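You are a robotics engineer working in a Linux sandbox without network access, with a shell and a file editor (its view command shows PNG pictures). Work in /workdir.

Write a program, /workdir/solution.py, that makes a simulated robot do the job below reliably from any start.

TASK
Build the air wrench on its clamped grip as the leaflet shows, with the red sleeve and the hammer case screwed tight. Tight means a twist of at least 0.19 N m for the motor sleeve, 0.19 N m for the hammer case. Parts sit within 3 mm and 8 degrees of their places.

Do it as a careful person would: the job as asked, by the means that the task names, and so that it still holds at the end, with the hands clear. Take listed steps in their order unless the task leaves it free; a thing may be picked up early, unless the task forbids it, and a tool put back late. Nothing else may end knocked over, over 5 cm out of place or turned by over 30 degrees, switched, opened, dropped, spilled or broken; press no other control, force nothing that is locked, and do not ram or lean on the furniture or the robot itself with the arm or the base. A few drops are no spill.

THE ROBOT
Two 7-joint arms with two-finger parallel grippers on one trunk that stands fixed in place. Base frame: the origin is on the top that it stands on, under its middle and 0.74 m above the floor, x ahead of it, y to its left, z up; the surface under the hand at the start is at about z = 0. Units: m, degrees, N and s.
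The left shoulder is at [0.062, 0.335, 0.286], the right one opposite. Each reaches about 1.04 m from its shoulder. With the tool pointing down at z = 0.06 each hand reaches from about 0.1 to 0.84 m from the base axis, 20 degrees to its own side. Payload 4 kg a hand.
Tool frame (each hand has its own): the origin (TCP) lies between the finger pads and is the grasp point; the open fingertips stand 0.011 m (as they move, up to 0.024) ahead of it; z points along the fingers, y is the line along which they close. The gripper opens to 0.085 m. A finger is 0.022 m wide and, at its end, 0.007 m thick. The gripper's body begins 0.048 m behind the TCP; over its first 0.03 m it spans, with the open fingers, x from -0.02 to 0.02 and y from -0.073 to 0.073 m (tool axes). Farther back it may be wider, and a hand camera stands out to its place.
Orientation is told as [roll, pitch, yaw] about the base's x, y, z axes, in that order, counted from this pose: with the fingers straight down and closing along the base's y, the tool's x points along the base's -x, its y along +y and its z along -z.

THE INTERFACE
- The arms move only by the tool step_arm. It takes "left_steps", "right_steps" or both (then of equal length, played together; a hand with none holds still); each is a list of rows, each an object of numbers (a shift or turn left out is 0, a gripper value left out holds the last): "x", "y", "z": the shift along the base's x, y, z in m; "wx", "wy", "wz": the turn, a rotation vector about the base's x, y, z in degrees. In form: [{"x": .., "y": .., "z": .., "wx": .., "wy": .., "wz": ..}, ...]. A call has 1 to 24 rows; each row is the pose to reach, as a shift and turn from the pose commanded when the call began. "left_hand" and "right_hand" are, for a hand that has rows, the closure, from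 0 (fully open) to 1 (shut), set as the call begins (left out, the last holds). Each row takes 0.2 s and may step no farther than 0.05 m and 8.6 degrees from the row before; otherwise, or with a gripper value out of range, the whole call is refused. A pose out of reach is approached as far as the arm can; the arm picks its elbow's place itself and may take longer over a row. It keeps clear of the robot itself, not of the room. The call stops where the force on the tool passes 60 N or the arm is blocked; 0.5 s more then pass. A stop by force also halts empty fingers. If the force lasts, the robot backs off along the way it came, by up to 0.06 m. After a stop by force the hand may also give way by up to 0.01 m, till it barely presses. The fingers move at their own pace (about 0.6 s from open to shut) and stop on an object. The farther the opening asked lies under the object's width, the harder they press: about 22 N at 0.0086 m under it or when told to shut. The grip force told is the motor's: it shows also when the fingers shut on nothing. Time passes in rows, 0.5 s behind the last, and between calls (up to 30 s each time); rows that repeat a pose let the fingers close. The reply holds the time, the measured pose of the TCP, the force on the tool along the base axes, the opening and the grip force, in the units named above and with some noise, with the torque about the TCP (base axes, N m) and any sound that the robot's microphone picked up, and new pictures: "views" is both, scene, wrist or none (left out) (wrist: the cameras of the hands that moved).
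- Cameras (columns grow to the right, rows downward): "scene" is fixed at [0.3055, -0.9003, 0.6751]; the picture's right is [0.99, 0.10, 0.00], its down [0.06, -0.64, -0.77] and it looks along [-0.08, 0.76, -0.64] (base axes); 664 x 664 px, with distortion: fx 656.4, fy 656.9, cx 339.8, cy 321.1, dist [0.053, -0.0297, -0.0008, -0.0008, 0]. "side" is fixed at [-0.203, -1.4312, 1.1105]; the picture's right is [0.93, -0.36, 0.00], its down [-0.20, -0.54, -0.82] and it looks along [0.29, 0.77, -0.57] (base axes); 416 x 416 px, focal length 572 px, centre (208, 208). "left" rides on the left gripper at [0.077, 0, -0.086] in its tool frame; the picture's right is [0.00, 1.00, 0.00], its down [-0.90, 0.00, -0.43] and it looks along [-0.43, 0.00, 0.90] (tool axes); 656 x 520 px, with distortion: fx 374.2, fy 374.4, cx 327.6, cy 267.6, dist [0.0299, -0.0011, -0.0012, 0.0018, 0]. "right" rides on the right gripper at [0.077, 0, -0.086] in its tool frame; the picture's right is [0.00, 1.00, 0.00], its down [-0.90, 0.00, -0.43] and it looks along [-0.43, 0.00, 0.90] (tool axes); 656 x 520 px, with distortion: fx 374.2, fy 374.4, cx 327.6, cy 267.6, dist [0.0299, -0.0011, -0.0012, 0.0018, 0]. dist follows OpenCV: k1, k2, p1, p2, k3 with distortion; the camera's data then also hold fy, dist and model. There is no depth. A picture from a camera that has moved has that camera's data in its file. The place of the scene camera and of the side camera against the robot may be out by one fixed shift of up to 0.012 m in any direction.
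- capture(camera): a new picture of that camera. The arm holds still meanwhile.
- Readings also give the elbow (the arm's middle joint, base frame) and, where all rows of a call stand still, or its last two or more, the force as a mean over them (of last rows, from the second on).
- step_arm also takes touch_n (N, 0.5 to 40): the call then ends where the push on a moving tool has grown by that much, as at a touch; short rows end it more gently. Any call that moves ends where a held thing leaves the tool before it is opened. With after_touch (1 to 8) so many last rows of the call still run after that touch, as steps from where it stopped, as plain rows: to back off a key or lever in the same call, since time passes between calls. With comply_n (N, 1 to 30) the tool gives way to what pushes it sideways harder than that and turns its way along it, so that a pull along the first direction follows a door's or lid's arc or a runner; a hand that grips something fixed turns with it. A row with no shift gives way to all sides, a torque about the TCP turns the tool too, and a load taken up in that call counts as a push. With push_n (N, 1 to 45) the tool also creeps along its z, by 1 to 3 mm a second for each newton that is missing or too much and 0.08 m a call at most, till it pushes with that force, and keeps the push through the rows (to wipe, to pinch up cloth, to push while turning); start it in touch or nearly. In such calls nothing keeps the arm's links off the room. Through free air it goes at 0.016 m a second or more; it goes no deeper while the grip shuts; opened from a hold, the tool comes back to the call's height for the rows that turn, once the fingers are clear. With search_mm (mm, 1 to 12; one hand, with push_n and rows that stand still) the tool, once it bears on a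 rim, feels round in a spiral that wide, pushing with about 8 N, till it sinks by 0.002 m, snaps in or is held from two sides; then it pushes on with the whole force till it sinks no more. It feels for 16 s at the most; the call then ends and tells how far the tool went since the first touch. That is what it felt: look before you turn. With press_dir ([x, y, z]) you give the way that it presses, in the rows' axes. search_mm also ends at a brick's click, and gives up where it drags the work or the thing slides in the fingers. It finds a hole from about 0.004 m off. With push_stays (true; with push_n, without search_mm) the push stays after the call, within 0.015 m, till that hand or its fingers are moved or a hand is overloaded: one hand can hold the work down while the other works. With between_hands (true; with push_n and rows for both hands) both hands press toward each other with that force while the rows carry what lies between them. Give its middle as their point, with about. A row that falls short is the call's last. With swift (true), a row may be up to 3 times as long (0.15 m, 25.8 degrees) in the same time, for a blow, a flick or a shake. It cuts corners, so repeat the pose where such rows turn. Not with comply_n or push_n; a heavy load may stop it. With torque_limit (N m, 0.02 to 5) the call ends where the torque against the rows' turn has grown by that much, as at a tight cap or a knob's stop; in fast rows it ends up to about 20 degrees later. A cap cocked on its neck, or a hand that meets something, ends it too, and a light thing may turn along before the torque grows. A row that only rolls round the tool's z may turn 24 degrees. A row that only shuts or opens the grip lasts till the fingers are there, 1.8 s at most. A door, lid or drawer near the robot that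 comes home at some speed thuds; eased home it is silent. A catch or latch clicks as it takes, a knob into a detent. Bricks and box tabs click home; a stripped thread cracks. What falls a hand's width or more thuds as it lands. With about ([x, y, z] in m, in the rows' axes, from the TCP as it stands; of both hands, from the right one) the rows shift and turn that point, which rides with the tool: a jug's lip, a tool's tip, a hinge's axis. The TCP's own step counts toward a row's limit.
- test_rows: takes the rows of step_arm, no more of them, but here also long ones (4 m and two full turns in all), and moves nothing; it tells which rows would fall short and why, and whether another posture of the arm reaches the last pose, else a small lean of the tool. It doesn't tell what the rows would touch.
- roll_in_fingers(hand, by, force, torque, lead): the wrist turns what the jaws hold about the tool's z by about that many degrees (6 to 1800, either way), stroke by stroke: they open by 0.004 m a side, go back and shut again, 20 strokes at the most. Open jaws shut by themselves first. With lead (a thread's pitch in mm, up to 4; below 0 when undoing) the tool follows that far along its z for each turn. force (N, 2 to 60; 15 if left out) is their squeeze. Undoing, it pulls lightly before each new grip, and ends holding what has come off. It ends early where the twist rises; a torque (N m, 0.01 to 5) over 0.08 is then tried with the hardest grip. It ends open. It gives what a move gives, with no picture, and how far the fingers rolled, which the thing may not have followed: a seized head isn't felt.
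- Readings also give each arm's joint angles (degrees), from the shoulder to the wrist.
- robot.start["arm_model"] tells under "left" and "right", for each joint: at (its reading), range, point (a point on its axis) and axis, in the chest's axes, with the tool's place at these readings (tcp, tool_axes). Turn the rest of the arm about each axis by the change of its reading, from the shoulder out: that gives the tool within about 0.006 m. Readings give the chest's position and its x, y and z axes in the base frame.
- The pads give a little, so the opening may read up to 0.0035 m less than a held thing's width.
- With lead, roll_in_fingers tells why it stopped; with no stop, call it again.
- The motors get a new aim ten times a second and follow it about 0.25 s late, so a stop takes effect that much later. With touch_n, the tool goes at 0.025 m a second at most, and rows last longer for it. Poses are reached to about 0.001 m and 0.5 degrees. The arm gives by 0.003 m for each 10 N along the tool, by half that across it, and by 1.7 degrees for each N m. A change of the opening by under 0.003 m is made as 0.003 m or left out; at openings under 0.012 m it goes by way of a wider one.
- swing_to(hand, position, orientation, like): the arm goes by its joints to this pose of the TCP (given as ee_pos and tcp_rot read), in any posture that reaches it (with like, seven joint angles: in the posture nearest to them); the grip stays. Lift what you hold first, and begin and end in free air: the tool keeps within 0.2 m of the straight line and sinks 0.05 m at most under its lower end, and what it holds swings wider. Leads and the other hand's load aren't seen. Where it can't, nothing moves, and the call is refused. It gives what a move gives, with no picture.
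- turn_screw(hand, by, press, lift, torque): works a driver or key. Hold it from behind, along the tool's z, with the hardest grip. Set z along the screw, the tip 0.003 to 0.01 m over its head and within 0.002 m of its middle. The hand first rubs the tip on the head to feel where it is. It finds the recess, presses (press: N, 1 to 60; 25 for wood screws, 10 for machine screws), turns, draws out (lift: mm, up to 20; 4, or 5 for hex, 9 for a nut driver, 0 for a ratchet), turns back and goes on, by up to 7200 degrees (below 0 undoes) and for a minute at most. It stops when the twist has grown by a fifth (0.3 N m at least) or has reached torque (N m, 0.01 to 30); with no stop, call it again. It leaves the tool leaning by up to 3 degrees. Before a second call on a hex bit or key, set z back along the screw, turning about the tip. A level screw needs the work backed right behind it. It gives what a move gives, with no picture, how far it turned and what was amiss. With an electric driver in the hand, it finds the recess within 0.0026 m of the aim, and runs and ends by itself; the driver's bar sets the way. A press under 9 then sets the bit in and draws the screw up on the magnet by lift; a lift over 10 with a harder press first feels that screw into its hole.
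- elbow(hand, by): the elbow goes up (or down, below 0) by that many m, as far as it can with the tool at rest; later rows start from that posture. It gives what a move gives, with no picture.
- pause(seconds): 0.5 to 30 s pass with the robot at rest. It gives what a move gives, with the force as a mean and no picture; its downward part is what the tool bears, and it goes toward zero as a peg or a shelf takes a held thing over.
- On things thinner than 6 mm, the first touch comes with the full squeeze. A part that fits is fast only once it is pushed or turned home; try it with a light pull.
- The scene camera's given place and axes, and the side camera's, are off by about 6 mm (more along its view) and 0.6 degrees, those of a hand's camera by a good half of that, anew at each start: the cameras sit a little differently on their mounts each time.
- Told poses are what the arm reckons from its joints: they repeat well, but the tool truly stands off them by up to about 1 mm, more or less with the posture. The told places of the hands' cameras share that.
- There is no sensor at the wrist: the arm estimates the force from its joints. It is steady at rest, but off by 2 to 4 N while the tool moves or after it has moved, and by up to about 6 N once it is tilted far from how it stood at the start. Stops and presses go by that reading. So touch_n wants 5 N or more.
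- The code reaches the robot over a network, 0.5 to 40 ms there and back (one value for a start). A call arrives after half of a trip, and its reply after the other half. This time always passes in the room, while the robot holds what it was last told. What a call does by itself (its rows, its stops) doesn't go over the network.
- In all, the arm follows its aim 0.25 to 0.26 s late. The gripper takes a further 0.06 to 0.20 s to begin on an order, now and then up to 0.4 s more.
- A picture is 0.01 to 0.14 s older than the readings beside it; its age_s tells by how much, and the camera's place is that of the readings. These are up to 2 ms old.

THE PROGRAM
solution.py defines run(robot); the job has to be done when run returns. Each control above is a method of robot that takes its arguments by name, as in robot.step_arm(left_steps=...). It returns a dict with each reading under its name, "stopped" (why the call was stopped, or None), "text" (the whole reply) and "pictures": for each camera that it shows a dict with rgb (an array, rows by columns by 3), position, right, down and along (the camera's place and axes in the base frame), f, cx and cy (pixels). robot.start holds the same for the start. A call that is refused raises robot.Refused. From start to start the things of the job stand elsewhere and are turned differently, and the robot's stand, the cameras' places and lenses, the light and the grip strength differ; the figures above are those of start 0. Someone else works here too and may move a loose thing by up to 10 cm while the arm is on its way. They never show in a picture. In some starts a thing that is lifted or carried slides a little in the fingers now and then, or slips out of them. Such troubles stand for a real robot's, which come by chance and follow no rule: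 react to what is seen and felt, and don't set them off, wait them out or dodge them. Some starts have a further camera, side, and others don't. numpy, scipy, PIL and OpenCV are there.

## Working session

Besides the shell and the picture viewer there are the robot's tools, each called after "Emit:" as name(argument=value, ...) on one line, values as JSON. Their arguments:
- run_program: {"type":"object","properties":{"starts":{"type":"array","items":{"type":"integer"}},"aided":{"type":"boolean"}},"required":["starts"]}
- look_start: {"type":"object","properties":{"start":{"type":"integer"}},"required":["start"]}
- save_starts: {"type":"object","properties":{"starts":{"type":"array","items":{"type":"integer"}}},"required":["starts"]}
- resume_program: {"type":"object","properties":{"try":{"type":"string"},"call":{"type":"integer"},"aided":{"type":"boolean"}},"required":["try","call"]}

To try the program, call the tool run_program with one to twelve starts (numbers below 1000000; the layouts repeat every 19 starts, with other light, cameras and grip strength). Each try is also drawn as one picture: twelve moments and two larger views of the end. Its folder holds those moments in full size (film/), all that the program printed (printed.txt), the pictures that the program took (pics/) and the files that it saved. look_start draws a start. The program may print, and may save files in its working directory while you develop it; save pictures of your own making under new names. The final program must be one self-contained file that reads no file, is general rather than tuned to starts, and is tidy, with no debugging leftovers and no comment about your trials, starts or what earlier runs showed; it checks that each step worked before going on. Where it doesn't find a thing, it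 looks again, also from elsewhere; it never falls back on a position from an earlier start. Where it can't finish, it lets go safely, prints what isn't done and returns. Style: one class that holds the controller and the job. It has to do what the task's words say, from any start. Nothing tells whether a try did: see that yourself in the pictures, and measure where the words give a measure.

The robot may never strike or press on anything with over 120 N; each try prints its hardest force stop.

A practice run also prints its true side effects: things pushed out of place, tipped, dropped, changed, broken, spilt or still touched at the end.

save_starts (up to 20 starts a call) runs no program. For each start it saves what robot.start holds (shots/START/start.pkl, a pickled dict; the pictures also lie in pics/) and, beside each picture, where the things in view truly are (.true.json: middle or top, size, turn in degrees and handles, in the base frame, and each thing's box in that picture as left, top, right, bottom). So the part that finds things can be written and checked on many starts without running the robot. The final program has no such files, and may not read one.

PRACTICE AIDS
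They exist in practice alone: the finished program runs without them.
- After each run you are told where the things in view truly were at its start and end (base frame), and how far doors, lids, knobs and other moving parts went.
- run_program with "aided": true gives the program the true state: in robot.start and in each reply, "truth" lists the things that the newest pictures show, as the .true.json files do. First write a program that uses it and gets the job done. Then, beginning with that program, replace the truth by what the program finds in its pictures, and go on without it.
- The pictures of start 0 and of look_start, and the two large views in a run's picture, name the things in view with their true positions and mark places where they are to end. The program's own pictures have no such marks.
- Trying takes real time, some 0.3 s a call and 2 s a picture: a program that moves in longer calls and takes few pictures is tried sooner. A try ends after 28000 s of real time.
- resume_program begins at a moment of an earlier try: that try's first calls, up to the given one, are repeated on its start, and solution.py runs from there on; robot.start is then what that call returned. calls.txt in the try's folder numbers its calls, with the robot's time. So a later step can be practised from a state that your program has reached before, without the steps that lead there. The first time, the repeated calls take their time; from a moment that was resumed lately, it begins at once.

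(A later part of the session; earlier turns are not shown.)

```bash
cd /workdir; sed -n 1,290p src/50_job.py
```

```text
    # ------------------------------------------------------- getting to know

    def survey(self):
        """Pictures of the whole bench, by one hand after the other."""
        views = []
        for hand in sorted(HANDS, key=lambda hand: abs(self.aim[hand][1, 3])):
            self.park(hand)
        for hand, (outer, inner) in (("left", (0.26, 0.03)), ("right", (-0.42, -0.2))):
            for x, y, pitch in ((0.51, outer, -20), (0.51, inner, -20), (0.34, inner, 0), (0.34, outer, 0)):
                self.travel(hand, self.station(x, y, pitch=pitch), 0.085 if self.width(hand) < 0.08 else None)
                views.append(self.look(hand))
        return views

    def calibrate(self, hand, grip):
        """Looks at the grip from three rolls of the hand, to fit both its place and the camera's mount."""
        outward = bearing_of(grip[:3, 3] - self.arm[hand].shoulder) + 180
        views = []
        for roll in (-110, 0, 110):
            self.travel(hand, frame(grip[:3, 3] + [0, 0, 0.14], turn(Z, outward + roll) @ DOWN))
            views.append(self.look(hand))
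        grip, residual = self.fit_mount(hand, views, grip)
        self.log("calibrated", hand, grip[:3, 3] / MM, rotvec(grip[:3, :3]), residual)  #D
        if residual > 1.0:
            raise InterruptedError(f"the {hand} camera can't make out the grip")
        self.grip[hand] = frame(grip[:3, 3]) @ spin(bearing_of(grip[:3, 0]))

    def take_stock(self, views):
        self.parts = []
        self.map_room(views)
        self.room[self.room < 0.03] = 0
        self.find_parts(views, around(self.grip["left"][:3, 3], 0.62))
        self.map_room(views)
        places = [y for y in (0.5, 0.44, 0.38, 0.32) if (self.room * around([0.3, y], 0.17)).max() < 0.95]
        self.rest["left"] = self.station(0.4, max(places, default=0.26))
        self.parked.discard("left")
        self.log("stock", [sort.name for sort in self.wanted()])  #D

    def get_ready(self):
        views = self.survey()
        grip = self.find_grip(views)
        if grip is None:
            raise InterruptedError("the grip is not to be seen")
        self.grip = {hand: grip for hand in HANDS}
        self.take_stock(views)
        for hand in ("right", "left"):
            self.calibrate(hand, grip)
        self.take_stock(views)
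        return True

    def viewpoints(self, spot, leans, distance):
        """Tool poses that point at a spot from all sides, their cost, and the obstacles that it is judged by."""
        yaws, leans = np.array(list(product(range(0, 360, 15), leans))).T
        tools = frame(spot, turn(Z, yaws) @ turn(Y, leans) @ DOWN) @ frame(-Z * distance)
        obstacles = self.obstacles(self.heights() + 0.02)
        return tools, self.crowding(tools, finger_skin(0.085, 0.085), obstacles), obstacles

    def look_around(self, spot):
        """Views of a spot from two or three sides."""
        tools, cost, obstacles = self.viewpoints(spot, (0, 15, 30, -15), 0.2 - min(0.08, spot[2]))
        costs = {hand: self.strain(hand, tools, cost, obstacles) + 0.5 * (hand in self.parked) for hand in HANDS}
        hand = min(HANDS, key=lambda hand: np.sort(costs[hand])[:32].clip(None, 9).sum())
        cost, eyes, views = costs[hand], (tools @ self.mount[hand])[:, :3, 3], []
        while len(views) < 3 and np.isfinite(cost.min()):
            best = cost.argmin()
            cost[norm(eyes - eyes[best], axis=1) < 0.09] = np.inf
            self.travel(hand, tools[best], 0.085 if self.width(hand) < 0.08 else None)
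            views.append(self.look(hand))
        return views

    def seek(self, needed):
        """Looks for what is missing where it was last, and for a needed sort on all of the bench."""
        if self.trail is not None:
            self.traces.update({sort.name: self.trail for sort in self.wanted()})
        start = self.traces.get(needed.name, self.grip["left"][:3, 3]) if self.trail is None else self.trail
        spots = np.mgrid[0.14:0.7:0.17, -0.6:0.61:0.17, :1].reshape(3, -1).T
        spots = sorted(spots[self.room[cells_of(spots)] < 0.2], key=lambda spot: norm(spot - start))
        for spot in [start * [1, 1, 0]] + spots:
            self.log("SEEK", [sort.name for sort in self.wanted()], np.array(spot) / MM)  #D
            self.limit()  #D
            views = self.look_around(spot)
            if views:
                self.verify(views)
                self.find_parts(views, around(spot, 0.19), tumbled=True)
            if any(part.sort is needed for part in self.parts):
                break
        self.trail = None

    def verify(self, views):
        """Strikes off the parts that these views show not to be where they were."""
        for part in list(self.parts):
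            middle = middle_of(part)
            others = [(p.sort, p.T) for p in self.parts if p is not part] + self.stack("left")
            showing = [view for view in self.views_of(views, middle) if self.in_sight(view, middle[None], others)[0]]
            if len(showing) > 1 and self.settle(part, showing, 0.002, self.turns_for(part, 4))[1] < 0.15:
                self.log("  GONE", part.sort.name, middle / MM)  #D
                self.parts.remove(part)

    def strike_off(self, part, reason):
        """Gives up a part's known place, so that it is looked for anew."""
        self.parts = [other for other in self.parts if other is not part]
        self.phantoms.append(part)
        self.trail = middle_of(part)
        raise InterruptedError(f"the {part.sort.name} {reason}")

    # -------------------------------------------------------------- picking

    def refresh(self, hand, part):
        """Measures a part again from close by, more widely if it isn't quite there; how far it has rolled."""
        views, score, before = [self.look(hand)], 0.0, part.T
        for span, within, gain, least in ((0.004, 10, 0, 0.19), (0.016, 25, 0.08, 0.27), (0.003, 90, 0.015, 0.19)):
            if score < 0.36 or within == 90 and upright(part) and part.sort.period:
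                T, merit = self.settle(part, views, span, self.turns_for(part, within if upright(part) else within % 90))
                self.log("  seen" if within == 10 else "  wider", part.sort.name, merit, (T[:3, 3] - before[:3, 3]) / MM, rotvec(T[:3, :3] @ before[:3, :3].T))  #D
                if merit > max(score + gain, least):
                    part.T, score = T, merit
        if not score:
            self.strike_off(part, "is not where it was")
        return 0 if upright(part) else rotvec(before[:3, :3].T @ part.T[:3, :3])[2]

    def approach(self, part, pick):
        """Brings the open jaws round a part, as it is seen from close by; the tool's pose for the grasp."""
        hand, planned = pick.hand, part.T @ pick.offset
        out = self.way_out(planned)
        tips = apply(planned, finger_skin(pick.opening, pick.hold.width))
        above = (points_of(part) @ out).max() - (tips @ out).min() + 0.004
        grazes = tips[:, 2].min() < points_of(part)[:, 2].min() + 0.0015
        part.failures.append((hand, planned[:3, :3]))
        self.travel(hand, shifted(planned, out * above + Z * 0.022), pick.opening)
        roll = self.refresh(hand, part)
        tool = part.T @ spin(-roll) @ pick.offset
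        twist = max(norm(rotvec(tool[:3, :3] @ planned[:3, :3].T)), 0 if pick.target else abs(roll))
        if norm((tool - planned)[:3, 3]) > 0.007 or twist > 14:
            part.failures.pop()
            raise InterruptedError(f"the {part.sort.name} has moved")
        self.move(hand, shifted(tool, out * above), 0.01)
        self.trim(hand, shifted(tool, out * above), 0.0006)
        touched = self.nudge(hand, -out * (above - 0.003 * grazes), stride=0.005, touch_n=10)
        if grazes and not touched and self.nudge(hand, -out * 0.006, stride=0.001, touch_n=7):
            self.nudge(hand, out * 0.0005)
        self.log("  at", (self.pose(hand)[:3, 3] - tool[:3, 3]) / MM, grazes, touched)  #D
        if (self.pose(hand)[:3, 3] - tool[:3, 3]) @ out > 0.003:
            self.trail = middle_of(part)
            raise InterruptedError(f"the fingers met something at the {part.sort.name}")
        return tool

    def take(self, part, pick):
        """Grips a part and lifts it."""
        hand, sort, width = pick.hand, part.sort, pick.hold.width
        tool = self.approach(part, pick)
        T = inv(tool) @ part.T @ pick.offset @ pick.T
        if pick.target:
            pick.target.T = pick.target.T @ inv(pick.T) @ T
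        self.nudge(hand, 0, opening=0)
        slack = inv(self.pose(hand)) @ tool
        T = frame(slack[:3, 3] * [1, 0, 1], turn(Y, rotvec(slack[:3, :3])[1])) @ T
        self.log("  shut", self.width(hand) / MM, slack[:3, 3] / MM, np.array(self.state[hand + "_ft_force"]))  #D
        if not -min(0.003, 0.7 * width) < self.width(hand) - width < 0.0025:
            self.strike_off(part, "is not between the fingers")
        self.parts.remove(part)
        self.held = record(hand=hand, sort=sort, T=T, hold=pick.hold, sure=part.sure,
                           pivot=apply(T, pick.hold.centre))
        if self.nudge(hand, Z * 0.03, stride=0.005, touch_n=20):
            self.nudge(hand, Z * (tool[2, 3] - self.aim[hand][2, 3]))
            self.let_go()
            self.strike_off(part, "doesn't come up")
        self.drill()  #D

    def limit(self):  #D
        if self.state["time"] > 4500: raise RuntimeError("dev time limit")  #D
  #D
    def drill(self):  #D
        import os, random  #D
        start, held = int(("0" + os.getcwd().split("_start")[-1]) if "_start" in os.getcwd() else 0), self.held  #D
        k = sum(s.done for s in self.steps); rng = random.Random(start * 100 + k); self.drilled = getattr(self, "drilled", set())  #D
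        if 1000 <= start < 2000 and k not in self.drilled and rng.random() < 0.45:  #D
            self.drilled.add(k); hand = held.hand; self.held = None  #D
            self.nudge(hand, Z * rng.uniform(0.0, 0.07) + Z * 0.03 * (held.sort is VANE), stride=0.02)  #D
            a = rng.uniform(0, 6.28); by = np.array([math.cos(a), math.sin(a), 0.8]) * rng.uniform(0.005, 0.04)  #D
            self.log("DRILL", held.sort.name)  #D
            self.nudge(hand, by, stride=0.012, opening=max(0.013, held.hold.width + 0.006)); self.nudge(hand, 0, opening=0)  #D
            self.held = held; self.check_hold()  #D

    def let_go(self):
        held, self.held = self.held, None
        self.nudge(held.hand, 0, opening=max(0.013, held.hold.width + 0.008))

    def measure_held(self, views):
        """Finds out whether the part has slid or pivoted in the fingers; how well the pictures bear that out.

        The first view is the holding hand's own, which alone tells only the larger changes, and none of a thin blade.
        """
        held, sort, alone = self.held, self.held.sort, len(views) == 1
        if alone and held.hold.width < 0.005:
            return 1.0
        tool = views[0].tool
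        T, jaws, pivot = tool @ held.T, tool[:3, 1], apply(tool, held.pivot)
        along = T[:3, 2] if abs(T[:3, 2] @ jaws) < 0.5 else tool[:3, 2]
        along = unit(along - jaws * (along @ jaws))
        axes, roll = np.c_[np.cross(jaws, along), jaws, along], 2 * bool(sort.period)
        best = self.score(sort, self.fit(sort, T, views, [0.0004, 0.0002, 0.0004, 0.1, 0.7, roll], axes=axes)[0], views)
        least, spread = best + (0.05 if alone else -0.02), [0.0005 if alone else 0.0015, 0.0002, 0.0015, 0.1, 3, roll]
        first = best  #D
        near = product(np.outer((0, 2, 4, 7), unit(jaws * jaws[2] - Z)), (0, -5, 5, -10, 10, -16, 16))
        far = product(np.outer(range(-12, 13, 4), along), range(-36, 37, 6))
        for trials in (near, far):
            for slide, degrees in trials:
                trial = shifted(turned(T, turn(jaws, degrees), pivot), slide * MM)
                trial = self.fit(sort, trial, views, spread, (3, 2, 1.5), axes)[0]
                score = self.score(sort, trial, views)
                merit = score - abs(degrees) * (0.002 if alone else 0.0005)
                if merit > least:
                    best, least, held.T = score, merit, inv(tool) @ trial
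            if best > (0.17 if alone else 0.27):
                break
        self.log("  held", first, len(views))  #D
        if not np.allclose(tool @ held.T, T): self.log("  SLID", best, axes.T @ (apply(tool @ held.T @ inv(T), pivot) - pivot) / MM, axes.T @ rotvec((tool @ held.T)[:3, :3] @ T[:3, :3].T))  #D
        return best

    def set_down(self, target):
        """Lowers the held part till it rests on the bench, and lets it go."""
        hand = self.held.hand
        self.travel(hand, shifted(target.T @ inv(self.held.T), Z * 0.035))
        self.measure_held([self.look(hand)])
        tool = target.T @ inv(self.held.T)
        self.move(hand, shifted(tool, Z * 0.025), 0.01)
        if not self.nudge(hand, -Z * 0.018, stride=0.005, touch_n=9):
            self.nudge(hand, -Z * 0.018, stride=0.0015, touch_n=7)
        self.log("  down", self.state["stopped"] is not None, (self.pose(hand)[:3, 3] - tool[:3, 3]) / MM, np.array(self.state[hand + "_ft_force"]))  #D
        self.let_go()
        self.parts.append(target)
        self.nudge(hand, Z * (points_of(target)[:, 2].max() + 0.005), stride=0.012)

    def put_away(self):
        """Sets what the hand holds down on the open bench."""
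        held, obstacles = self.held, self.obstacles(self.heights(), self.bench)
        for way in self.stations(held.sort) + held.sort.leanings:
            for target in self.free_places(held, held.sort, way, obstacles)[:1]:
                self.set_down(target)
                return
        raise RuntimeError(f"there is no place for the {held.sort.name}")

    def choose(self, step):
        """The part to take next and how: one for this step, or else one that is in its way."""
        if self.trail is not None or not any(part.sort is step.sort for part in self.parts):
            self.seek(step.sort)
        parts = [part for part in self.parts if part.sort is step.sort]
        if not parts:
            raise RuntimeError(f"the {step.sort.name} is nowhere to be seen")
        options = [(part, pick) for part in parts for pick in [self.best_plan(part, step)] if pick]
        if options:
            return min(options, key=lambda option: option[1].cost)
        middle = middle_of(parts[0])
        if any(phantom.sort is step.sort and norm(middle_of(phantom) - middle) < 0.01 for phantom in self.phantoms):
            places = np.array([middle, self.grip["left"][:3, 3]])[:, :2]
            nearness = [(norm(middle_of(part)[:2] - places, axis=1).min() - part.sort.radius, part)
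                        for part in self.parts if part not in parts and not part.laid_out]
            for distance, part in sorted(nearness, key=lambda pair: pair[0])[:4]:
                pick = distance < 0.12 and self.clearing(part)
                if pick:
                    return part, pick
        self.strike_off(parts[0], "can't be reached")

    def make_room(self):
        """Moves off a part that the growing work would shut in; whether there is none left."""
        grip = self.grip["left"]
        for part in self.parts:
            if norm((middle_of(part) - grip[:3, 3])[:2]) < 0.1 + part.sort.radius and not part.laid_out:
                last = max(k for k, step in enumerate(self.steps) if step.sort is part.sort)
                work = [(GRIP, grip)] + [(step.sort, grip @ step.seat) for step in self.steps[:last]]
                picks = self.picks(part, self.obstacles(self.heights(part, work), self.bench), part.sort.holds[:1], np.zeros_like)
                pick = (not picks or picks[0].cost > 3) and self.clearing(part)
                if pick:
                    self.carry_out(part, pick, None)
                    return False
        return True

    # ------------------------------------------------------------- building

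    def level(self):
        """How high the held part stands in the grip's frame."""
        return (inv(self.grip[self.held.hand]) @ self.pose(self.held.hand) @ self.held.T)[2, 3]

    def sight(self, view, step):
        """Measures the part that the next one goes into; how far it stands from where it was taken to be."""
        host, hand = step.host, self.held.hand
        body, T = (host.sort, self.grip[hand] @ host.seat) if host else (GRIP, self.grip[hand])
        screens = self.stack(hand, host)[not host:] + [(self.held.sort, self.pose(hand) @ self.held.T)]
        turns = step.rides and view.hand == hand
        spread = [0.001, 0.001, 0, 0, 0, 3 * turns] if view.hand == hand else [0.002, 0.002, 0.002, 0, 0, 0]
        found, match = self.fit(body, T, [view], spread, (4, 3, 2, 1.5, 1.5), screens=screens)
```

```bash
cd /workdir; sed -n 291,570p src/50_job.py
```

```text
        self.log("  sight", match, (found[:3, 3] - T[:3, 3]) / MM, rotvec(found[:3, :3] @ T[:3, :3].T))  #D
        if match < 0.25:
            return np.zeros(3)
        for other in self.steps * turns:
            if other is host or other.rides and other.host is host:
                other.seat = spin(rotvec(found[:3, :3] @ T[:3, :3].T)[2]) @ other.seat
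        return found[:3, 3] - T[:3, 3]

    def watch(self, step, offset):
        """The other hand's view of the held part from the side, if it can get one, in the holding hand's terms."""
        holder, hand = self.held.hand, other_than(self.held.hand)
        tool = self.pose(holder)
        spot = apply(tool @ self.held.T, Z * self.held.sort.height / 3)
        tools, cost, obstacles = self.viewpoints(spot, (-55, -45, -35, 45, 55), 0.16)
        squint = 1 - abs(unit((tools @ self.mount[hand])[:, :3, 3] - spot) @ tool[:3, 1])
        cost = self.strain(hand, tools, np.where(squint < 0.55, cost + 14 * squint, np.inf), obstacles, tool)
        self.log("  watch", cost.min(), squint[cost.argmin()])  #D
        if not np.isfinite(cost.min()):
            return []
        self.cross(hand, tools[cost.argmin()], 0.085 if self.width(hand) < 0.08 else None)
        view = self.look(hand)
        self.park(hand)
        view.tool = self.grip[holder] @ inv(self.grip[hand]) @ view.tool
        view.tool = shifted(view.tool, offset - self.sight(view, step))
        return [view]

    def line_up(self, step, doubtful):
        """Brings the held part over its place and measures both, in doubt from the side too; the seat's pose."""
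        held, hand = self.held, self.held.hand
        obstacles = self.obstacles(self.heights(None, self.stack("left")[:1]) * self.off_axis())
        for _ in range(3):
            cost, symmetry = self.best_seat(held, step, obstacles)
            if not np.isfinite(cost):
                break
            before, seat = held.T, self.grip[hand] @ step.seat @ symmetry
            self.travel(hand, shifted(seat, Z * (step.entry + 0.025 - step.seat[2, 3])) @ inv(held.T))
            views = [self.look(hand)]
            offset = self.sight(views[0], step)
            if doubtful or self.measure_held(views) < 0.17:
                held.T = before
                if self.measure_held(views + self.watch(step, offset)) < 0.1:
                    break
            if norm(rotvec(held.T[:3, :3] @ before[:3, :3].T)) < 8:
                return shifted(self.grip[hand] @ step.seat @ symmetry, offset)
        raise InterruptedError(f"the {held.sort.name} sits awry in the fingers")

    def feel(self, hand):
        """Presses down and feels round for the way in."""
        self.state = self.robot.step_arm(**{hand + "_steps": [{"z": 0.0}] * 3}, push_n=10, search_mm=2.5,
                                         press_dir=[0, 0, -1])
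        self.aim[hand] = self.pose(hand)
        self.log("  search", self.level() / MM, self.state["stopped"], self.state["text"][-100:])  #D
        self.check_hold()

    def feed(self, step, seat):
        """Lowers the held part into its place, feeling for the way where it meets an edge; whether it got there."""
        hand, slanting = self.held.hand, abs(self.held.T[2, 2]) < 0.9
        tool = shifted(seat, Z * (step.entry - step.seat[2, 3])) @ inv(self.held.T)
        self.move(hand, shifted(tool, Z * 0.006), 0.008)
        self.trim(hand, tool, 0.0003)
        for twist in (0, 0, 4, -8) if step.sort.period else (0, 0, 0):
            if twist:
                self.move(hand, shifted(turned(self.aim[hand], turn(Z, twist), seat[:3, 3]), Z * 0.002))
            self.nudge(hand, -Z * (self.level() - step.free + 0.004 * step.bears), stride=0.003, touch_n=8)
            self.log("  in", self.state["stopped"] is not None, self.level() / MM, "want", step.free / MM, (self.pose(hand)[:2, 3] - tool[:2, 3]) / MM, np.array(self.state[hand + "_ft_force"]))  #D
            if slanting and self.level() > step.entry - 0.008:
                break
            if self.level() > step.free + 0.0025:
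                self.look(hand)  #D
                self.feel(hand)
            if self.level() < step.free + 0.0025:
                if not step.bears and self.level() < step.free - 0.001:
                    self.nudge(hand, Z * (step.free - self.level()), stride=0.003)
                return True
        return False

    def roll(self, hand, by, lead, **options):
        """Turns what the jaws hold along its thread; the turns made, and whether the twist rose to what is asked."""
        self.state = self.robot.roll_in_fingers(hand=hand, by=by, force=15, lead=lead, **options)
        self.aim[hand] = self.pose(hand)
        self.log("  screw", self.pose(hand)[2, 3] / MM, self.state["stopped"], self.state["fingers rolled"], [v for k, v in self.state.items() if "sound" in k])  #D
        return abs(self.state["fingers rolled"]) / 360, "torque asked for" in (self.state["stopped"] or "")

    def comes_off(self, held, place):
        """Grips a part again at the place where it was let go, and tries it with a light pull."""
        self.move(held.hand, frame(place, self.aim[held.hand][:3, :3]), 0.003, touch_n=10)
        self.nudge(held.hand, 0, opening=0)
        self.held = held
        if not self.nudge(held.hand, Z * 0.015, stride=0.002, touch_n=12):
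            return True
        self.move(held.hand, frame(place, self.aim[held.hand][:3, :3]), 0.003)
        self.let_go()
        return False

    def screw(self, step):
        """Screws the held part down till the twist is well over what is asked, after all the turns of its thread.

        A part that comes tight too soon is undone. One that its thread doesn't take is the wrong way round.
        """
        held, hand, total = self.held, self.held.hand, 0
        place, sunk = self.aim[hand][:3, 3], self.level() < step.free - 0.0015
        self.held = None
        for call in range(5):
            turns, tight = self.roll(hand, 1800, step.lead, torque=TIGHT)
            total += turns
            if tight and total * step.lead * MM > 0.7 * (step.free - step.seat[2, 3]):
                return
            if tight:
                self.roll(hand, -360 * total - 90, -step.lead)
            if (tight or sunk or call) and self.comes_off(held, place):
                self.draw_out(step)
                if held.sort.reversible and not tight:
                    held.T, held.sure = end_for_end(held.sort, held.T), True
                raise InterruptedError(f"the thread doesn't take the {held.sort.name}")
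        raise RuntimeError(f"the {held.sort.name} doesn't come tight")

    def draw_out(self, step):
        self.nudge(self.held.hand, Z * (step.entry + 0.025 - self.level()), stride=0.005, touch_n=25)

    def top_of(self, step):
        return apply(self.grip["left"] @ step.seat, Z * step.sort.height)

    def colour_on_top(self, sort, T, views, screens):
        """The share of a part's top face that shows its colour, and not a dark hole."""
        way, radius = sort.ways[0], norm(sort.skin[:, :2], axis=1) / MM
        on_top = (sort.skin[:, 2] > sort.height - 1e-5) & (radius < way.ring[0]) & (radius > way.ring[1])
        top, shown, seen = apply(T, sort.skin[on_top]), 0, 5
        for view in views:
            coloured = self.material(view, way.material.split()) & (view.soft.max(2) > 0.4 * np.median(view.soft))
            clear, coloured = (sample(image, self.project(view, top)[None], cv2.INTER_NEAREST)[0]
                               * self.in_sight(view, top, screens) for image in (view.clear, coloured & view.clear))
            shown, seen = shown + coloured.sum(), seen + clear.sum()
        return shown / seen

    def proud(self, step, views, least):
        """How far a part stands over its seat in these views; None if they don't show it with this score."""
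        if not views:
            return None
        seat, screens = self.grip[views[0].hand] @ step.seat, self.stack(views[0].hand, step)
        rises = np.arange(-2, 32) * MM
        trials = [self.align(step.sort, shifted(seat, Z * rise), views, 0.0008, 0.0004, screens) for rise in rises]
        scores = np.array([score for _, score in trials])
        raised = scores.max() > max(scores[:5].max() + 0.05, 0.26)
        best = scores.argmax() if raised else scores[:5].argmax()
        colour = step.bears or self.colour_on_top(step.sort, trials[best][0], views, screens)
        self.log("  check", scores[:5].max(), rises[scores[:5].argmax()] / MM, "else", scores[6:].max(), rises[6 + scores[6:].argmax()] / MM, "colour", colour)  #D
        return rises[best] * raised if scores[best] > least and colour > 0.1 else None

    def back_off(self, hand):
        """Raises the hand over the work and opens it."""
        top = max(0.1, *(self.top_of(step)[2] for step in self.steps if step.done))
        self.nudge(hand, Z * max(0.02, top + 0.05 - self.aim[hand][2, 3]), stride=0.012)
        self.nudge(hand, 0, opening=max(0.05, self.width(hand)))

    def glance(self, hand):
        """Two views of the work from over it."""
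        first = self.look(hand)
        across = self.aim[hand][:3, 1] * [1, 1, 0]
        self.nudge(hand, across * math.copysign(0.045, across @ ([0.4, 0, 0] - self.aim[hand][:3, 3])), stride=0.025)
        return [first, self.look(hand)]

    def press(self, hand, step, rise, tool):
        """Presses a part home with the fingertips, from over the pose in which the tool let it go."""
        opening = max(0.0, step.sort.holds[0].width - 0.011)
        top = self.top_of(step)[2] + fingertip(opening)
        self.move(hand, frame([*tool[:2, 3], top + rise + 0.015], tool[:3, :3]), 0.01, opening)
        self.nudge(hand, -Z * (rise + 0.018), stride=0.002, touch_n=8)
        self.log("  PRESS", rise / MM, (self.pose(hand)[2, 3] - top) / MM)  #D
        self.back_off(hand)

    def confirm(self, hand, step, tool):
        """Sees that a part that was let go sits; one that stands proud is pressed home, or else is loose again."""
        rise = self.proud(step, self.glance(hand), 0.17)
        if rise and step.pitches == (0,):
            self.press(hand, step, rise, tool)
            rise = self.proud(step, self.glance(hand), 0.17)
        if rise != 0:
            rise = self.proud(step, self.look_around(self.top_of(step)), 0.17)
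        if rise is None:
            self.trail = self.top_of(step)
        elif rise:
            self.parts.append(loose_part(step.sort, shifted(self.grip[hand] @ step.seat, Z * rise)))
        if rise != 0:
            step.done = False
            raise InterruptedError(f"the {step.sort.name} doesn't sit in its place")

    def insert(self, step):
        """Builds the held part in, and sees that it sits."""
        hand = self.held.hand
        for attempt in range(3):
            if self.feed(step, self.line_up(step, attempt or step.pitches != (0,))):
                break
            self.draw_out(step)
        else:
            raise InterruptedError(f"the {step.sort.name} doesn't go in")
        if step.lead:
            self.screw(step)
        else:
            self.let_go()
        step.done, tool = True, self.aim[hand]
        self.back_off(hand)
        if not step.lead:
            self.confirm(hand, step, tool)

    def carry_out(self, part, pick, step):
        self.log("PICK", part.sort.name, math.degrees(math.acos(np.clip(part.T[2, 2], -1, 1))), middle_of(part) / MM, pick.hand, pick.hold.width / MM, pick.grasp, pick.cost, pick.opening / MM, pick.target and middle_of(pick.target) / MM)  #D
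        self.take(part, pick)
        if pick.target:
            self.set_down(pick.target)
        else:
            self.insert(step)

    def advance(self, step):
        """One pick towards a step, unless its part has dropped into its place; whether the step is done."""
        self.limit()  #D
        top = self.top_of(step)
        if not (step.done or step.lead or self.trail is None) and norm((self.trail - top)[:2]) < 0.012:
            if self.proud(step, self.look_around(top), 0.28) == 0:
                step.done, self.trail = True, None
        if not step.done:
            self.carry_out(*self.choose(step), step)
        return step.done

    def recover(self):
        """After a mishap: the hands go up, an empty one opening first, and what is still held is put down."""
        for hand in HANDS:
            if hand not in self.parked:
                if not (self.held and self.held.hand == hand) and self.width(hand) < 0.08:
                    closure = max(0.0, 0.85 - self.width(hand) / 0.085)
                    self.state = self.robot.step_arm(**{hand + "_steps": [{"z": 0.0}], hand + "_hand": closure})
                self.nudge(hand, Z * 0.04, stride=0.01)
        if self.held:
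            self.put_away()

    def persist(self, action, attempts):
        """Repeats an action, recovering from each mishap, till it tells that it is done."""
        mishap = None
        for _ in range(attempts):
            try:
                if mishap:
                    self.recover()
                    mishap = None
                if action():
                    return
            except (InterruptedError, self.robot.Refused) as trouble:
                mishap = trouble
                self.log("MISHAP", mishap)  #D
                print("Trying again:", mishap)
        raise RuntimeError(str(mishap or "no attempt led anywhere"))

    def withdraw(self):
        for hand in sorted(HANDS, key=lambda hand: hand in self.parked):
            self.park(hand)
        return True

    def build(self):
        try:
            self.persist(self.get_ready, 3)
            self.persist(self.make_room, 12)
            for step in self.steps:
                self.persist(lambda: self.advance(step), 16)
        except RuntimeError as reason:
            self.log("FAILED", reason)  #D
            print(f"Gave up: {reason}. Not built in:", ", ".join(step.sort.name for step in self.steps if not step.done))
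        try:
            self.persist(lambda: self.put_away() if self.held else self.withdraw(), 4)
        except RuntimeError as reason:
            print("The hands are not clear:", reason)


def run(robot):
    Builder(robot).build()
```

```bash
cd /workdir; cat dev/lg.sh; cat dev/rv.py; grep calib runs/01[0-3]_*/log.txt | awk '{print $1,$3,$NF}' | sed 's/runs.//; s/.log.txt//' | awk '$3>0.3'; echo; for s in 0 14 16 18 1009 1012 1013 1014; do echo == $s; grep -c MISHAP runs/013_start$s/log.txt; grep -E "MISHAP|FAILED" runs/013_start$s/log.txt | cut -d' ' -f2- | sort | uniq -c | sort -rn | head -8; done
```

```text
#!/bin/bash
# usage: lg.sh run start [from] [to]
grep -E "^[0-9]+ " /workdir/runs/$1_start$2/log.txt | awk -v a=${3:-0} -v b=${4:-99999} '$1>=a && $1<=b' | grep -v -E "^\S+     (swing|trim${5:+|$5})" | sed -E 's/the force on the tool changed by as much as was asked.*got/TOUCH/; s/stopped in row [0-9]+ \([a-z]+ hand\): //; s/; the commanded pose is now the measured one//; s/ 0\.0\]/]/g; s/\[-?0\.0 -?0\.0\]//g' | cut -c1-200
from dimfit import *
KN={k.name:k for k in KINDS}
def load(run,st,ns=None):
    out={}
    with open(f'/workdir/runs/{run:03d}_start{st}/views.pkl','rb') as f:
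        while True:
            try: d=pickle.load(f)
            except Exception: break
            if ns is None or d['n'] in ns: out[d['n']]=d
    return out
def view(d):
    b=mk(); b.mount=d['mount']; b.grip=d['grip']; b.bench=d['bench']; rgb=cv2.imdecode(d['jpg'],1)
    v=b.make_view(dict(rgb=rgb,f=d['focal'][0],fy=d['focal'][1],cx=d['centre'][0],cy=d['centre'][1],dist=d['dist']),d['hand'],d['tool'],d['width'],STAND); v.soft=rgb
    return b,v
def part(d,name,near=None):
    c=[p for p in d['parts'] if p[0]==name]; return min(c,key=lambda p:norm(p[2][:3,3]-d['tool'][:3,3]))
if __name__=='__main__':
    run,st=int(sys.argv[1]),int(sys.argv[2]); ns=list(map(int,sys.argv[3:])); D=load(run,st,ns)
    grid([view(D[n])[1].soft for n in ns],n=3 if len(ns)!=4 else 2,s=1 if len(ns)<5 else .8)
def seen_views(run,st,name,key='seen'):
    L=open(f'/workdir/runs/{run:03d}_start{st}/log.txt').read().split('\n'); ns=[int(L[k-1].split()[-1]) for k,l in enumerate(L) if f'  {key} {name}' in l]
    return list(load(run,st,ns).values())
def bake(d):
    b,v=view(d); v.tool0=v.tool; v.tool=v.tool@d['mount'][d['hand']]@inv(N0); return v
010_start8:69 right 0.33
013_start0:71 right 0.53
013_start1012:67 right 0.53
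013_start18:90 left 0.66

== 0
18
      9 MISHAP the right arm was held up
      5 MISHAP the left arm was held up
      2 MISHAP the vane has moved
      1 MISHAP the vane doesn't sit in its place
      1 MISHAP the cylinder is not where it was
      1 FAILED the left arm was held up
== 14
16
      9 MISHAP the right arm was held up
      5 MISHAP the left arm was held up
      1 MISHAP the vane has moved
      1 MISHAP the vane doesn't sit in its place
      1 FAILED the left arm was held up
== 16
16
      9 MISHAP the right arm was held up
      5 MISHAP the left arm was held up
      1 MISHAP the vane has moved
      1 MISHAP the vane doesn't sit in its place
      1 FAILED the left arm was held up
== 18
16
     10 MISHAP the right arm was held up
      6 MISHAP the left arm was held up
      1 FAILED the left arm was held up
== 1009
22
      6 MISHAP the vane doesn't go in
      5 MISHAP the left arm was held up
      3 MISHAP the vane sits awry in the fingers
      2 MISHAP the vane is not in the fingers
      1 MISHAP the vane has moved
      1 MISHAP the vane doesn't sit in its place
      1 MISHAP the rotor is not in the fingers
      1 MISHAP the cylinder is not in the fingers
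== 1012
28
      7 MISHAP the vane has moved
      5 MISHAP the vane is not where it was
      4 MISHAP the vane is not between the fingers
      4 MISHAP the vane can't be reached
      2 MISHAP the vane is not in the fingers
      1 MISHAP the spring is not between the fingers
      1 MISHAP the rotor is not in the fingers
      1 MISHAP the rotor has moved
== 1013
19
      8 MISHAP the right arm was held up
      7 MISHAP the left arm was held up
      2 MISHAP the vane has moved
      1 MISHAP the vane doesn't sit in its place
      1 MISHAP the spring is not in the fingers
      1 FAILED the left arm was held up
== 1014
18
      5 MISHAP the vane is not between the fingers
      4 MISHAP the vane can't be reached
      3 MISHAP the vane is not in the fingers
      2 MISHAP the vane has moved
      1 MISHAP the vane is not where it was
      1 MISHAP the fingers met something at the vane
      1 MISHAP the cylinder is not in the fingers
      1 MISHAP the bronze plate is not in the fingers
```

```bash
cd /workdir; ls dev
```

```text
__pycache__
build.py
cal12.pkl
cal8.pkl
calall.py
calfix.py
calfix2.py
calfix3.py
calfix4.py
calfix5.py
calfix6.py
calfix7.py
calpad.py
cam.py
core0.py
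dettest.py
dimfit.py
dry.py
edit1.py
eng.py
kin.py
lg.sh
mont.py
mounts.pkl
none0.pkl
none6.pkl
nonetest.py
obs.pkl
partdims.py
partdims2.py
plantest.py
rb.py
rect.py
rv.py
show.py
sol.py
stats.py
survey0.py
t.py
t.txt
t0.txt
t1.py
t2.py
top.py
```

```bash
cd /workdir; L=runs/013_start1012/log.txt; n=$(grep -n "DRILL vane" $L | head -1 | cut -d: -f1); t=$(sed -n ${n}p $L | cut -d' ' -f1); grep -n "DRILL" $L; dev/lg.sh 013 1012 $t 9999 | grep -v -E "  (sight|in|held|check|at) " | cut -c1-170 | head -150
```

```text
104:210 DRILL rotor
183:418 DRILL cylinder
251:544 DRILL vane
392:828 DRILL vane
544 DRILL vane
547 LOST vane 0.00 [304.9 210.6 165.2]
547 MISHAP the vane is not in the fingers
549 SEEK ['vane'] [304.9 210.6]
558     look 57
562     look 58
571     look 59
571   GONE bearing [43.5 230.3 4.4]
571   GONE vane [306.0 211.7 22.4]
571   GONE bush [308.8 324.1 9.8]
571   GONE vane [303.9 202.7 22.4]
571   GONE vane [299.2 235.7 28.3]
571   FOUND vane 0.25 0.82448417 [310.2 193.0 10.6] 63.32
571   FOUND vane 0.24 0.42720935 [295.5 312.0 22.4] 0.00
571   FOUND vane 0.24 0.34314623 [299.7 277.7 22.4] 0.00
571 PICK vane 0.00 [299.7 277.7 22.4] right 3.00 [180.0 0.0 4.5] 2.82 16.00 None
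605     look 60
605   seen vane 0.19 [4.9 4.8] [0.0 0.0 -0.5]
605   wider vane 0.29 [-4.7 4.3] [0.0 0.0 -26.1]
605   wider vane 0.29 [-5.0 4.1] [0.0 0.0 -27.0]
605 MISHAP the vane has moved
608 PICK vane 0.00 [295.1 282.0 22.4] right 3.00 [0.0 0.0 4.5] 3.79 13.00 None
618     look 61
618   seen vane 0.29 [0.7 -2.6] [0.0 0.0 -2.4]
618   wider vane 0.31 [0.7 -2.6] [0.0 0.0 -2.9]
618   wider vane 0.31 [0.7 -2.6] [0.0 0.0 -2.9]
621   shut 3.20 [0.3 -0.7 -0.1] [-1.5 1.6 -0.8]
632     look 62
641     look 63
642     look 64
642 PICK vane 0.00 [295.5 312.0 22.4] right 11.00 [270.0 15.0 -8.0] 8.33 24.00 [220.0 120.0 19.4]
648     look 65
648   seen vane 0.19 [-4.9 0.7] [0.0 0.0 8.4]
648   wider vane 0.30 [-7.3 4.6] [0.0 0.0 -13.4]
648   wider vane 0.35 [-5.6 1.8] [0.0 0.0 -32.9]
648 MISHAP the vane has moved
650 PICK vane 0.00 [289.9 313.9 22.4] right 3.00 [0.0 0.0 4.5] 10.59 16.00 None
654     look 66
654   seen vane 0.31 [0.4 0.1] [0.0 0.0 -0.9]
654   wider vane 0.32 [0.4 0.1] [0.0 0.0 -1.0]
654   wider vane 0.32 [0.4 0.1] [0.0 0.0 -1.0]
658   shut 3.20 [-0.1 -0.5 -0.2] [-1.7 3.3 -1.3]
666     look 67
675     look 68
676     look 69
676 PICK vane 0.00 [289.4 315.8 22.4] right 3.00 [180.0 0.0 -4.5] 5.69 16.00 None
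684     look 70
684   seen vane 0.21 [4.1 1.3] [0.0 0.0 6.6]
684   wider vane 0.28 [10.4 3.0] [0.0 0.0 -1.1]
684   wider vane 0.26 [7.4 -1.5] [0.0 0.0 87.3]
684 MISHAP the vane has moved
687 PICK vane 0.00 [296.7 314.3 22.4] right 3.00 [180.0 0.0 -4.5] 5.41 16.00 None
693     look 71
693   seen vane 0.11 [4.6 3.6] [0.0 0.0 -9.2]
693   wider vane 0.32 [11.0 -13.3] [0.0 0.0 -0.1]
693   wider vane 0.32 [10.7 -11.6] [0.0 0.0 0.4]
693 MISHAP the vane has moved
696 PICK vane 0.00 [307.8 301.0 22.4] left 3.00 [0.0 0.0 -4.5] 3.19 16.00 None
709     look 72
709   seen vane 0.35 [1.7 3.3] [0.0 0.0 2.0]
709   wider vane 0.36 [1.9 2.1] [0.0 0.0 2.3]
709   wider vane 0.35 [1.7 3.4] [0.0 0.0 2.2]
713   shut 0.00 [0.0 -0.1 0.3] [0.8 0.4 0.1]
713 MISHAP the vane is not between the fingers
715 SEEK ['vane', 'vane', 'bearing', 'bush'] [309.5 304.2]
721     look 73
726     look 74
734     look 75
734   FOUND bearing 0.23 0.38528952 [323.4 196.4 28.5] 81.06
734   FOUND bush 0.25 0.69042 [278.3 320.8 9.0] 76.58
734   FOUND vane 0.40 0.6196692 [301.5 246.4 22.4] 0.00
734   FOUND vane 0.26 0.41633064 [306.6 215.0 22.4] 0.00
734 PICK vane 0.00 [301.5 246.4 22.4] right 3.00 [180.0 0.0 -4.5] 1.77 16.00 None
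778     look 76
778   seen vane 0.40 [-1.5 1.4] [0.0 0.0 0.8]
778   wider vane 0.40 [-1.5 1.4] [0.0 0.0 0.9]
781   shut 3.20 [-0.0 -0.3 -0.2] [-1.2 -2.5 -0.2]
788     look 77
797     look 78
798     look 79
804     look 80
808     look 81
816     look 82
816 PICK vane 0.00 [306.6 215.0 22.4] right 3.00 [180.0 0.0 -4.5] 5.88 16.00 None
821     look 83
821   seen vane 0.26 [-1.0 1.6] [0.0 0.0 -3.6]
821   wider vane 0.26 [-1.0 1.3] [0.0 0.0 -6.2]
821   wider vane 0.29 [-1.2 0.6] [0.0 0.0 -13.5]
824   shut 4.80 [-0.7 -3.1 -0.0] [-1.4 -4.6 1.5]
828 DRILL vane
831 LOST vane 0.00 [292.2 203.7 119.8]
831 MISHAP the vane is not in the fingers
833 SEEK ['vane'] [292.2 203.7]
839     look 84
844     look 85
852     look 86
852   GONE vane [310.2 193.0 10.6]
852   GONE bearing [323.4 196.4 28.5]
852   GONE bush [278.3 320.8 9.0]
852 SEEK ['vane', 'vane', 'bearing', 'bush'] [310.0 250.0]
886     look 87
892     look 88
905     look 89
905   FOUND bush 0.22 0.61750585 [320.2 134.4 8.7] 73.20
905   FOUND vane 0.22 0.69546515 [316.0 188.5 5.2] 79.65
905 MISHAP the vane can't be reached
934 SEEK ['vane', 'vane', 'bearing'] [316.0 188.5]
942     look 90
946     look 91
955     look 92
955   GONE bush [320.2 134.4 8.7]
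955   FOUND bearing 0.23 0.65348643 [316.5 182.3 15.5] 81.10
955 SEEK ['vane', 'vane', 'bush'] [310.0 250.0]
989     look 93
994     look 94
1007     look 95
1007   FOUND bush 0.22 0.6161654 [319.9 134.3 8.5] 72.15
1007   FOUND vane 0.23 0.50179404 [260.3 93.8 0.9] 90.00
1007 PICK vane 90.00 [260.3 93.8 0.9] right 11.00 [270.0 -50.0] 12.47 24.00 [280.0 -140.0 19.4]
1031     look 96
1031   seen vane 0.22 [-3.3 1.1] [-0.0 -0.0 -0.4]
1031   wider vane 0.43 [1.5 -8.8] [0.0 -0.0 -0.6]
1031 MISHAP the vane has moved
1033 PICK vane 90.00 [261.7 85.2 0.9] right 11.00 [270.0 -50.0] 12.50 24.00 [280.0 -140.0 19.4]
1035     look 97
1035   seen vane 0.48 [0.3 -0.2] [-0.0 0.0 0.1]
1041   shut 10.80 [0.3 -0.5 0.4] [-0.1 1.8 0.6]
1058     look 98
1058   SLID 0.14 [0.1 -0.1 -1.7] [0.1 16.2 -0.5]
1060   down True [0.6 0.0 12.4] [-1.6 1.1 -0.5]
1063 PICK vane 0.00 [280.0 -140.0 19.4] left 3.00 [0.0 0.0 4.5] 1.39 16.00 None
1074     look 99
1074   seen vane 0.01 [0.7 3.0] [-0.0 -0.0 -9.7]
1074   wider vane 0.00 [-14.9 7.5] [-0.0 -0.0 -0.2]
1074   wider vane 0.06 [3.7 -4.0] [-0.0 -0.0 -81.1]
1074 MISHAP the vane is not where it was
1077 SEEK ['vane', 'vane'] [280.0 -140.0]
1083     look 100
1088     look 101
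1096     look 102
1096   FOUND vane 0.53 0.666358 [291.4 -168.5 0.9] 90.00
1096 PICK vane 90.00 [291.4 -168.5 0.9] left 11.00 [270.0 -50.0] 12.07 24.00 [400.0 280.0 19.4]
1113     look 103
1113   seen vane 0.53 [0.3 -0.7] [0.0 0.0 -0.0]
1118   shut 10.80 [-0.4 1.1 -0.6] [0.7 2.9 8.2]
1132     look 104
1132   SLID 0.57 [0.9 0.1 -1.5] [0.0 -8.1]
1136   down True [-0.1 -0.7 -0.3] [-3.0 3.5 2.2]
1139 PICK vane 0.00 [400.0 280.0 19.4] left 3.00 [180.0 0.0 -4.5] 1.40 16.00 None
1144     look 105
```

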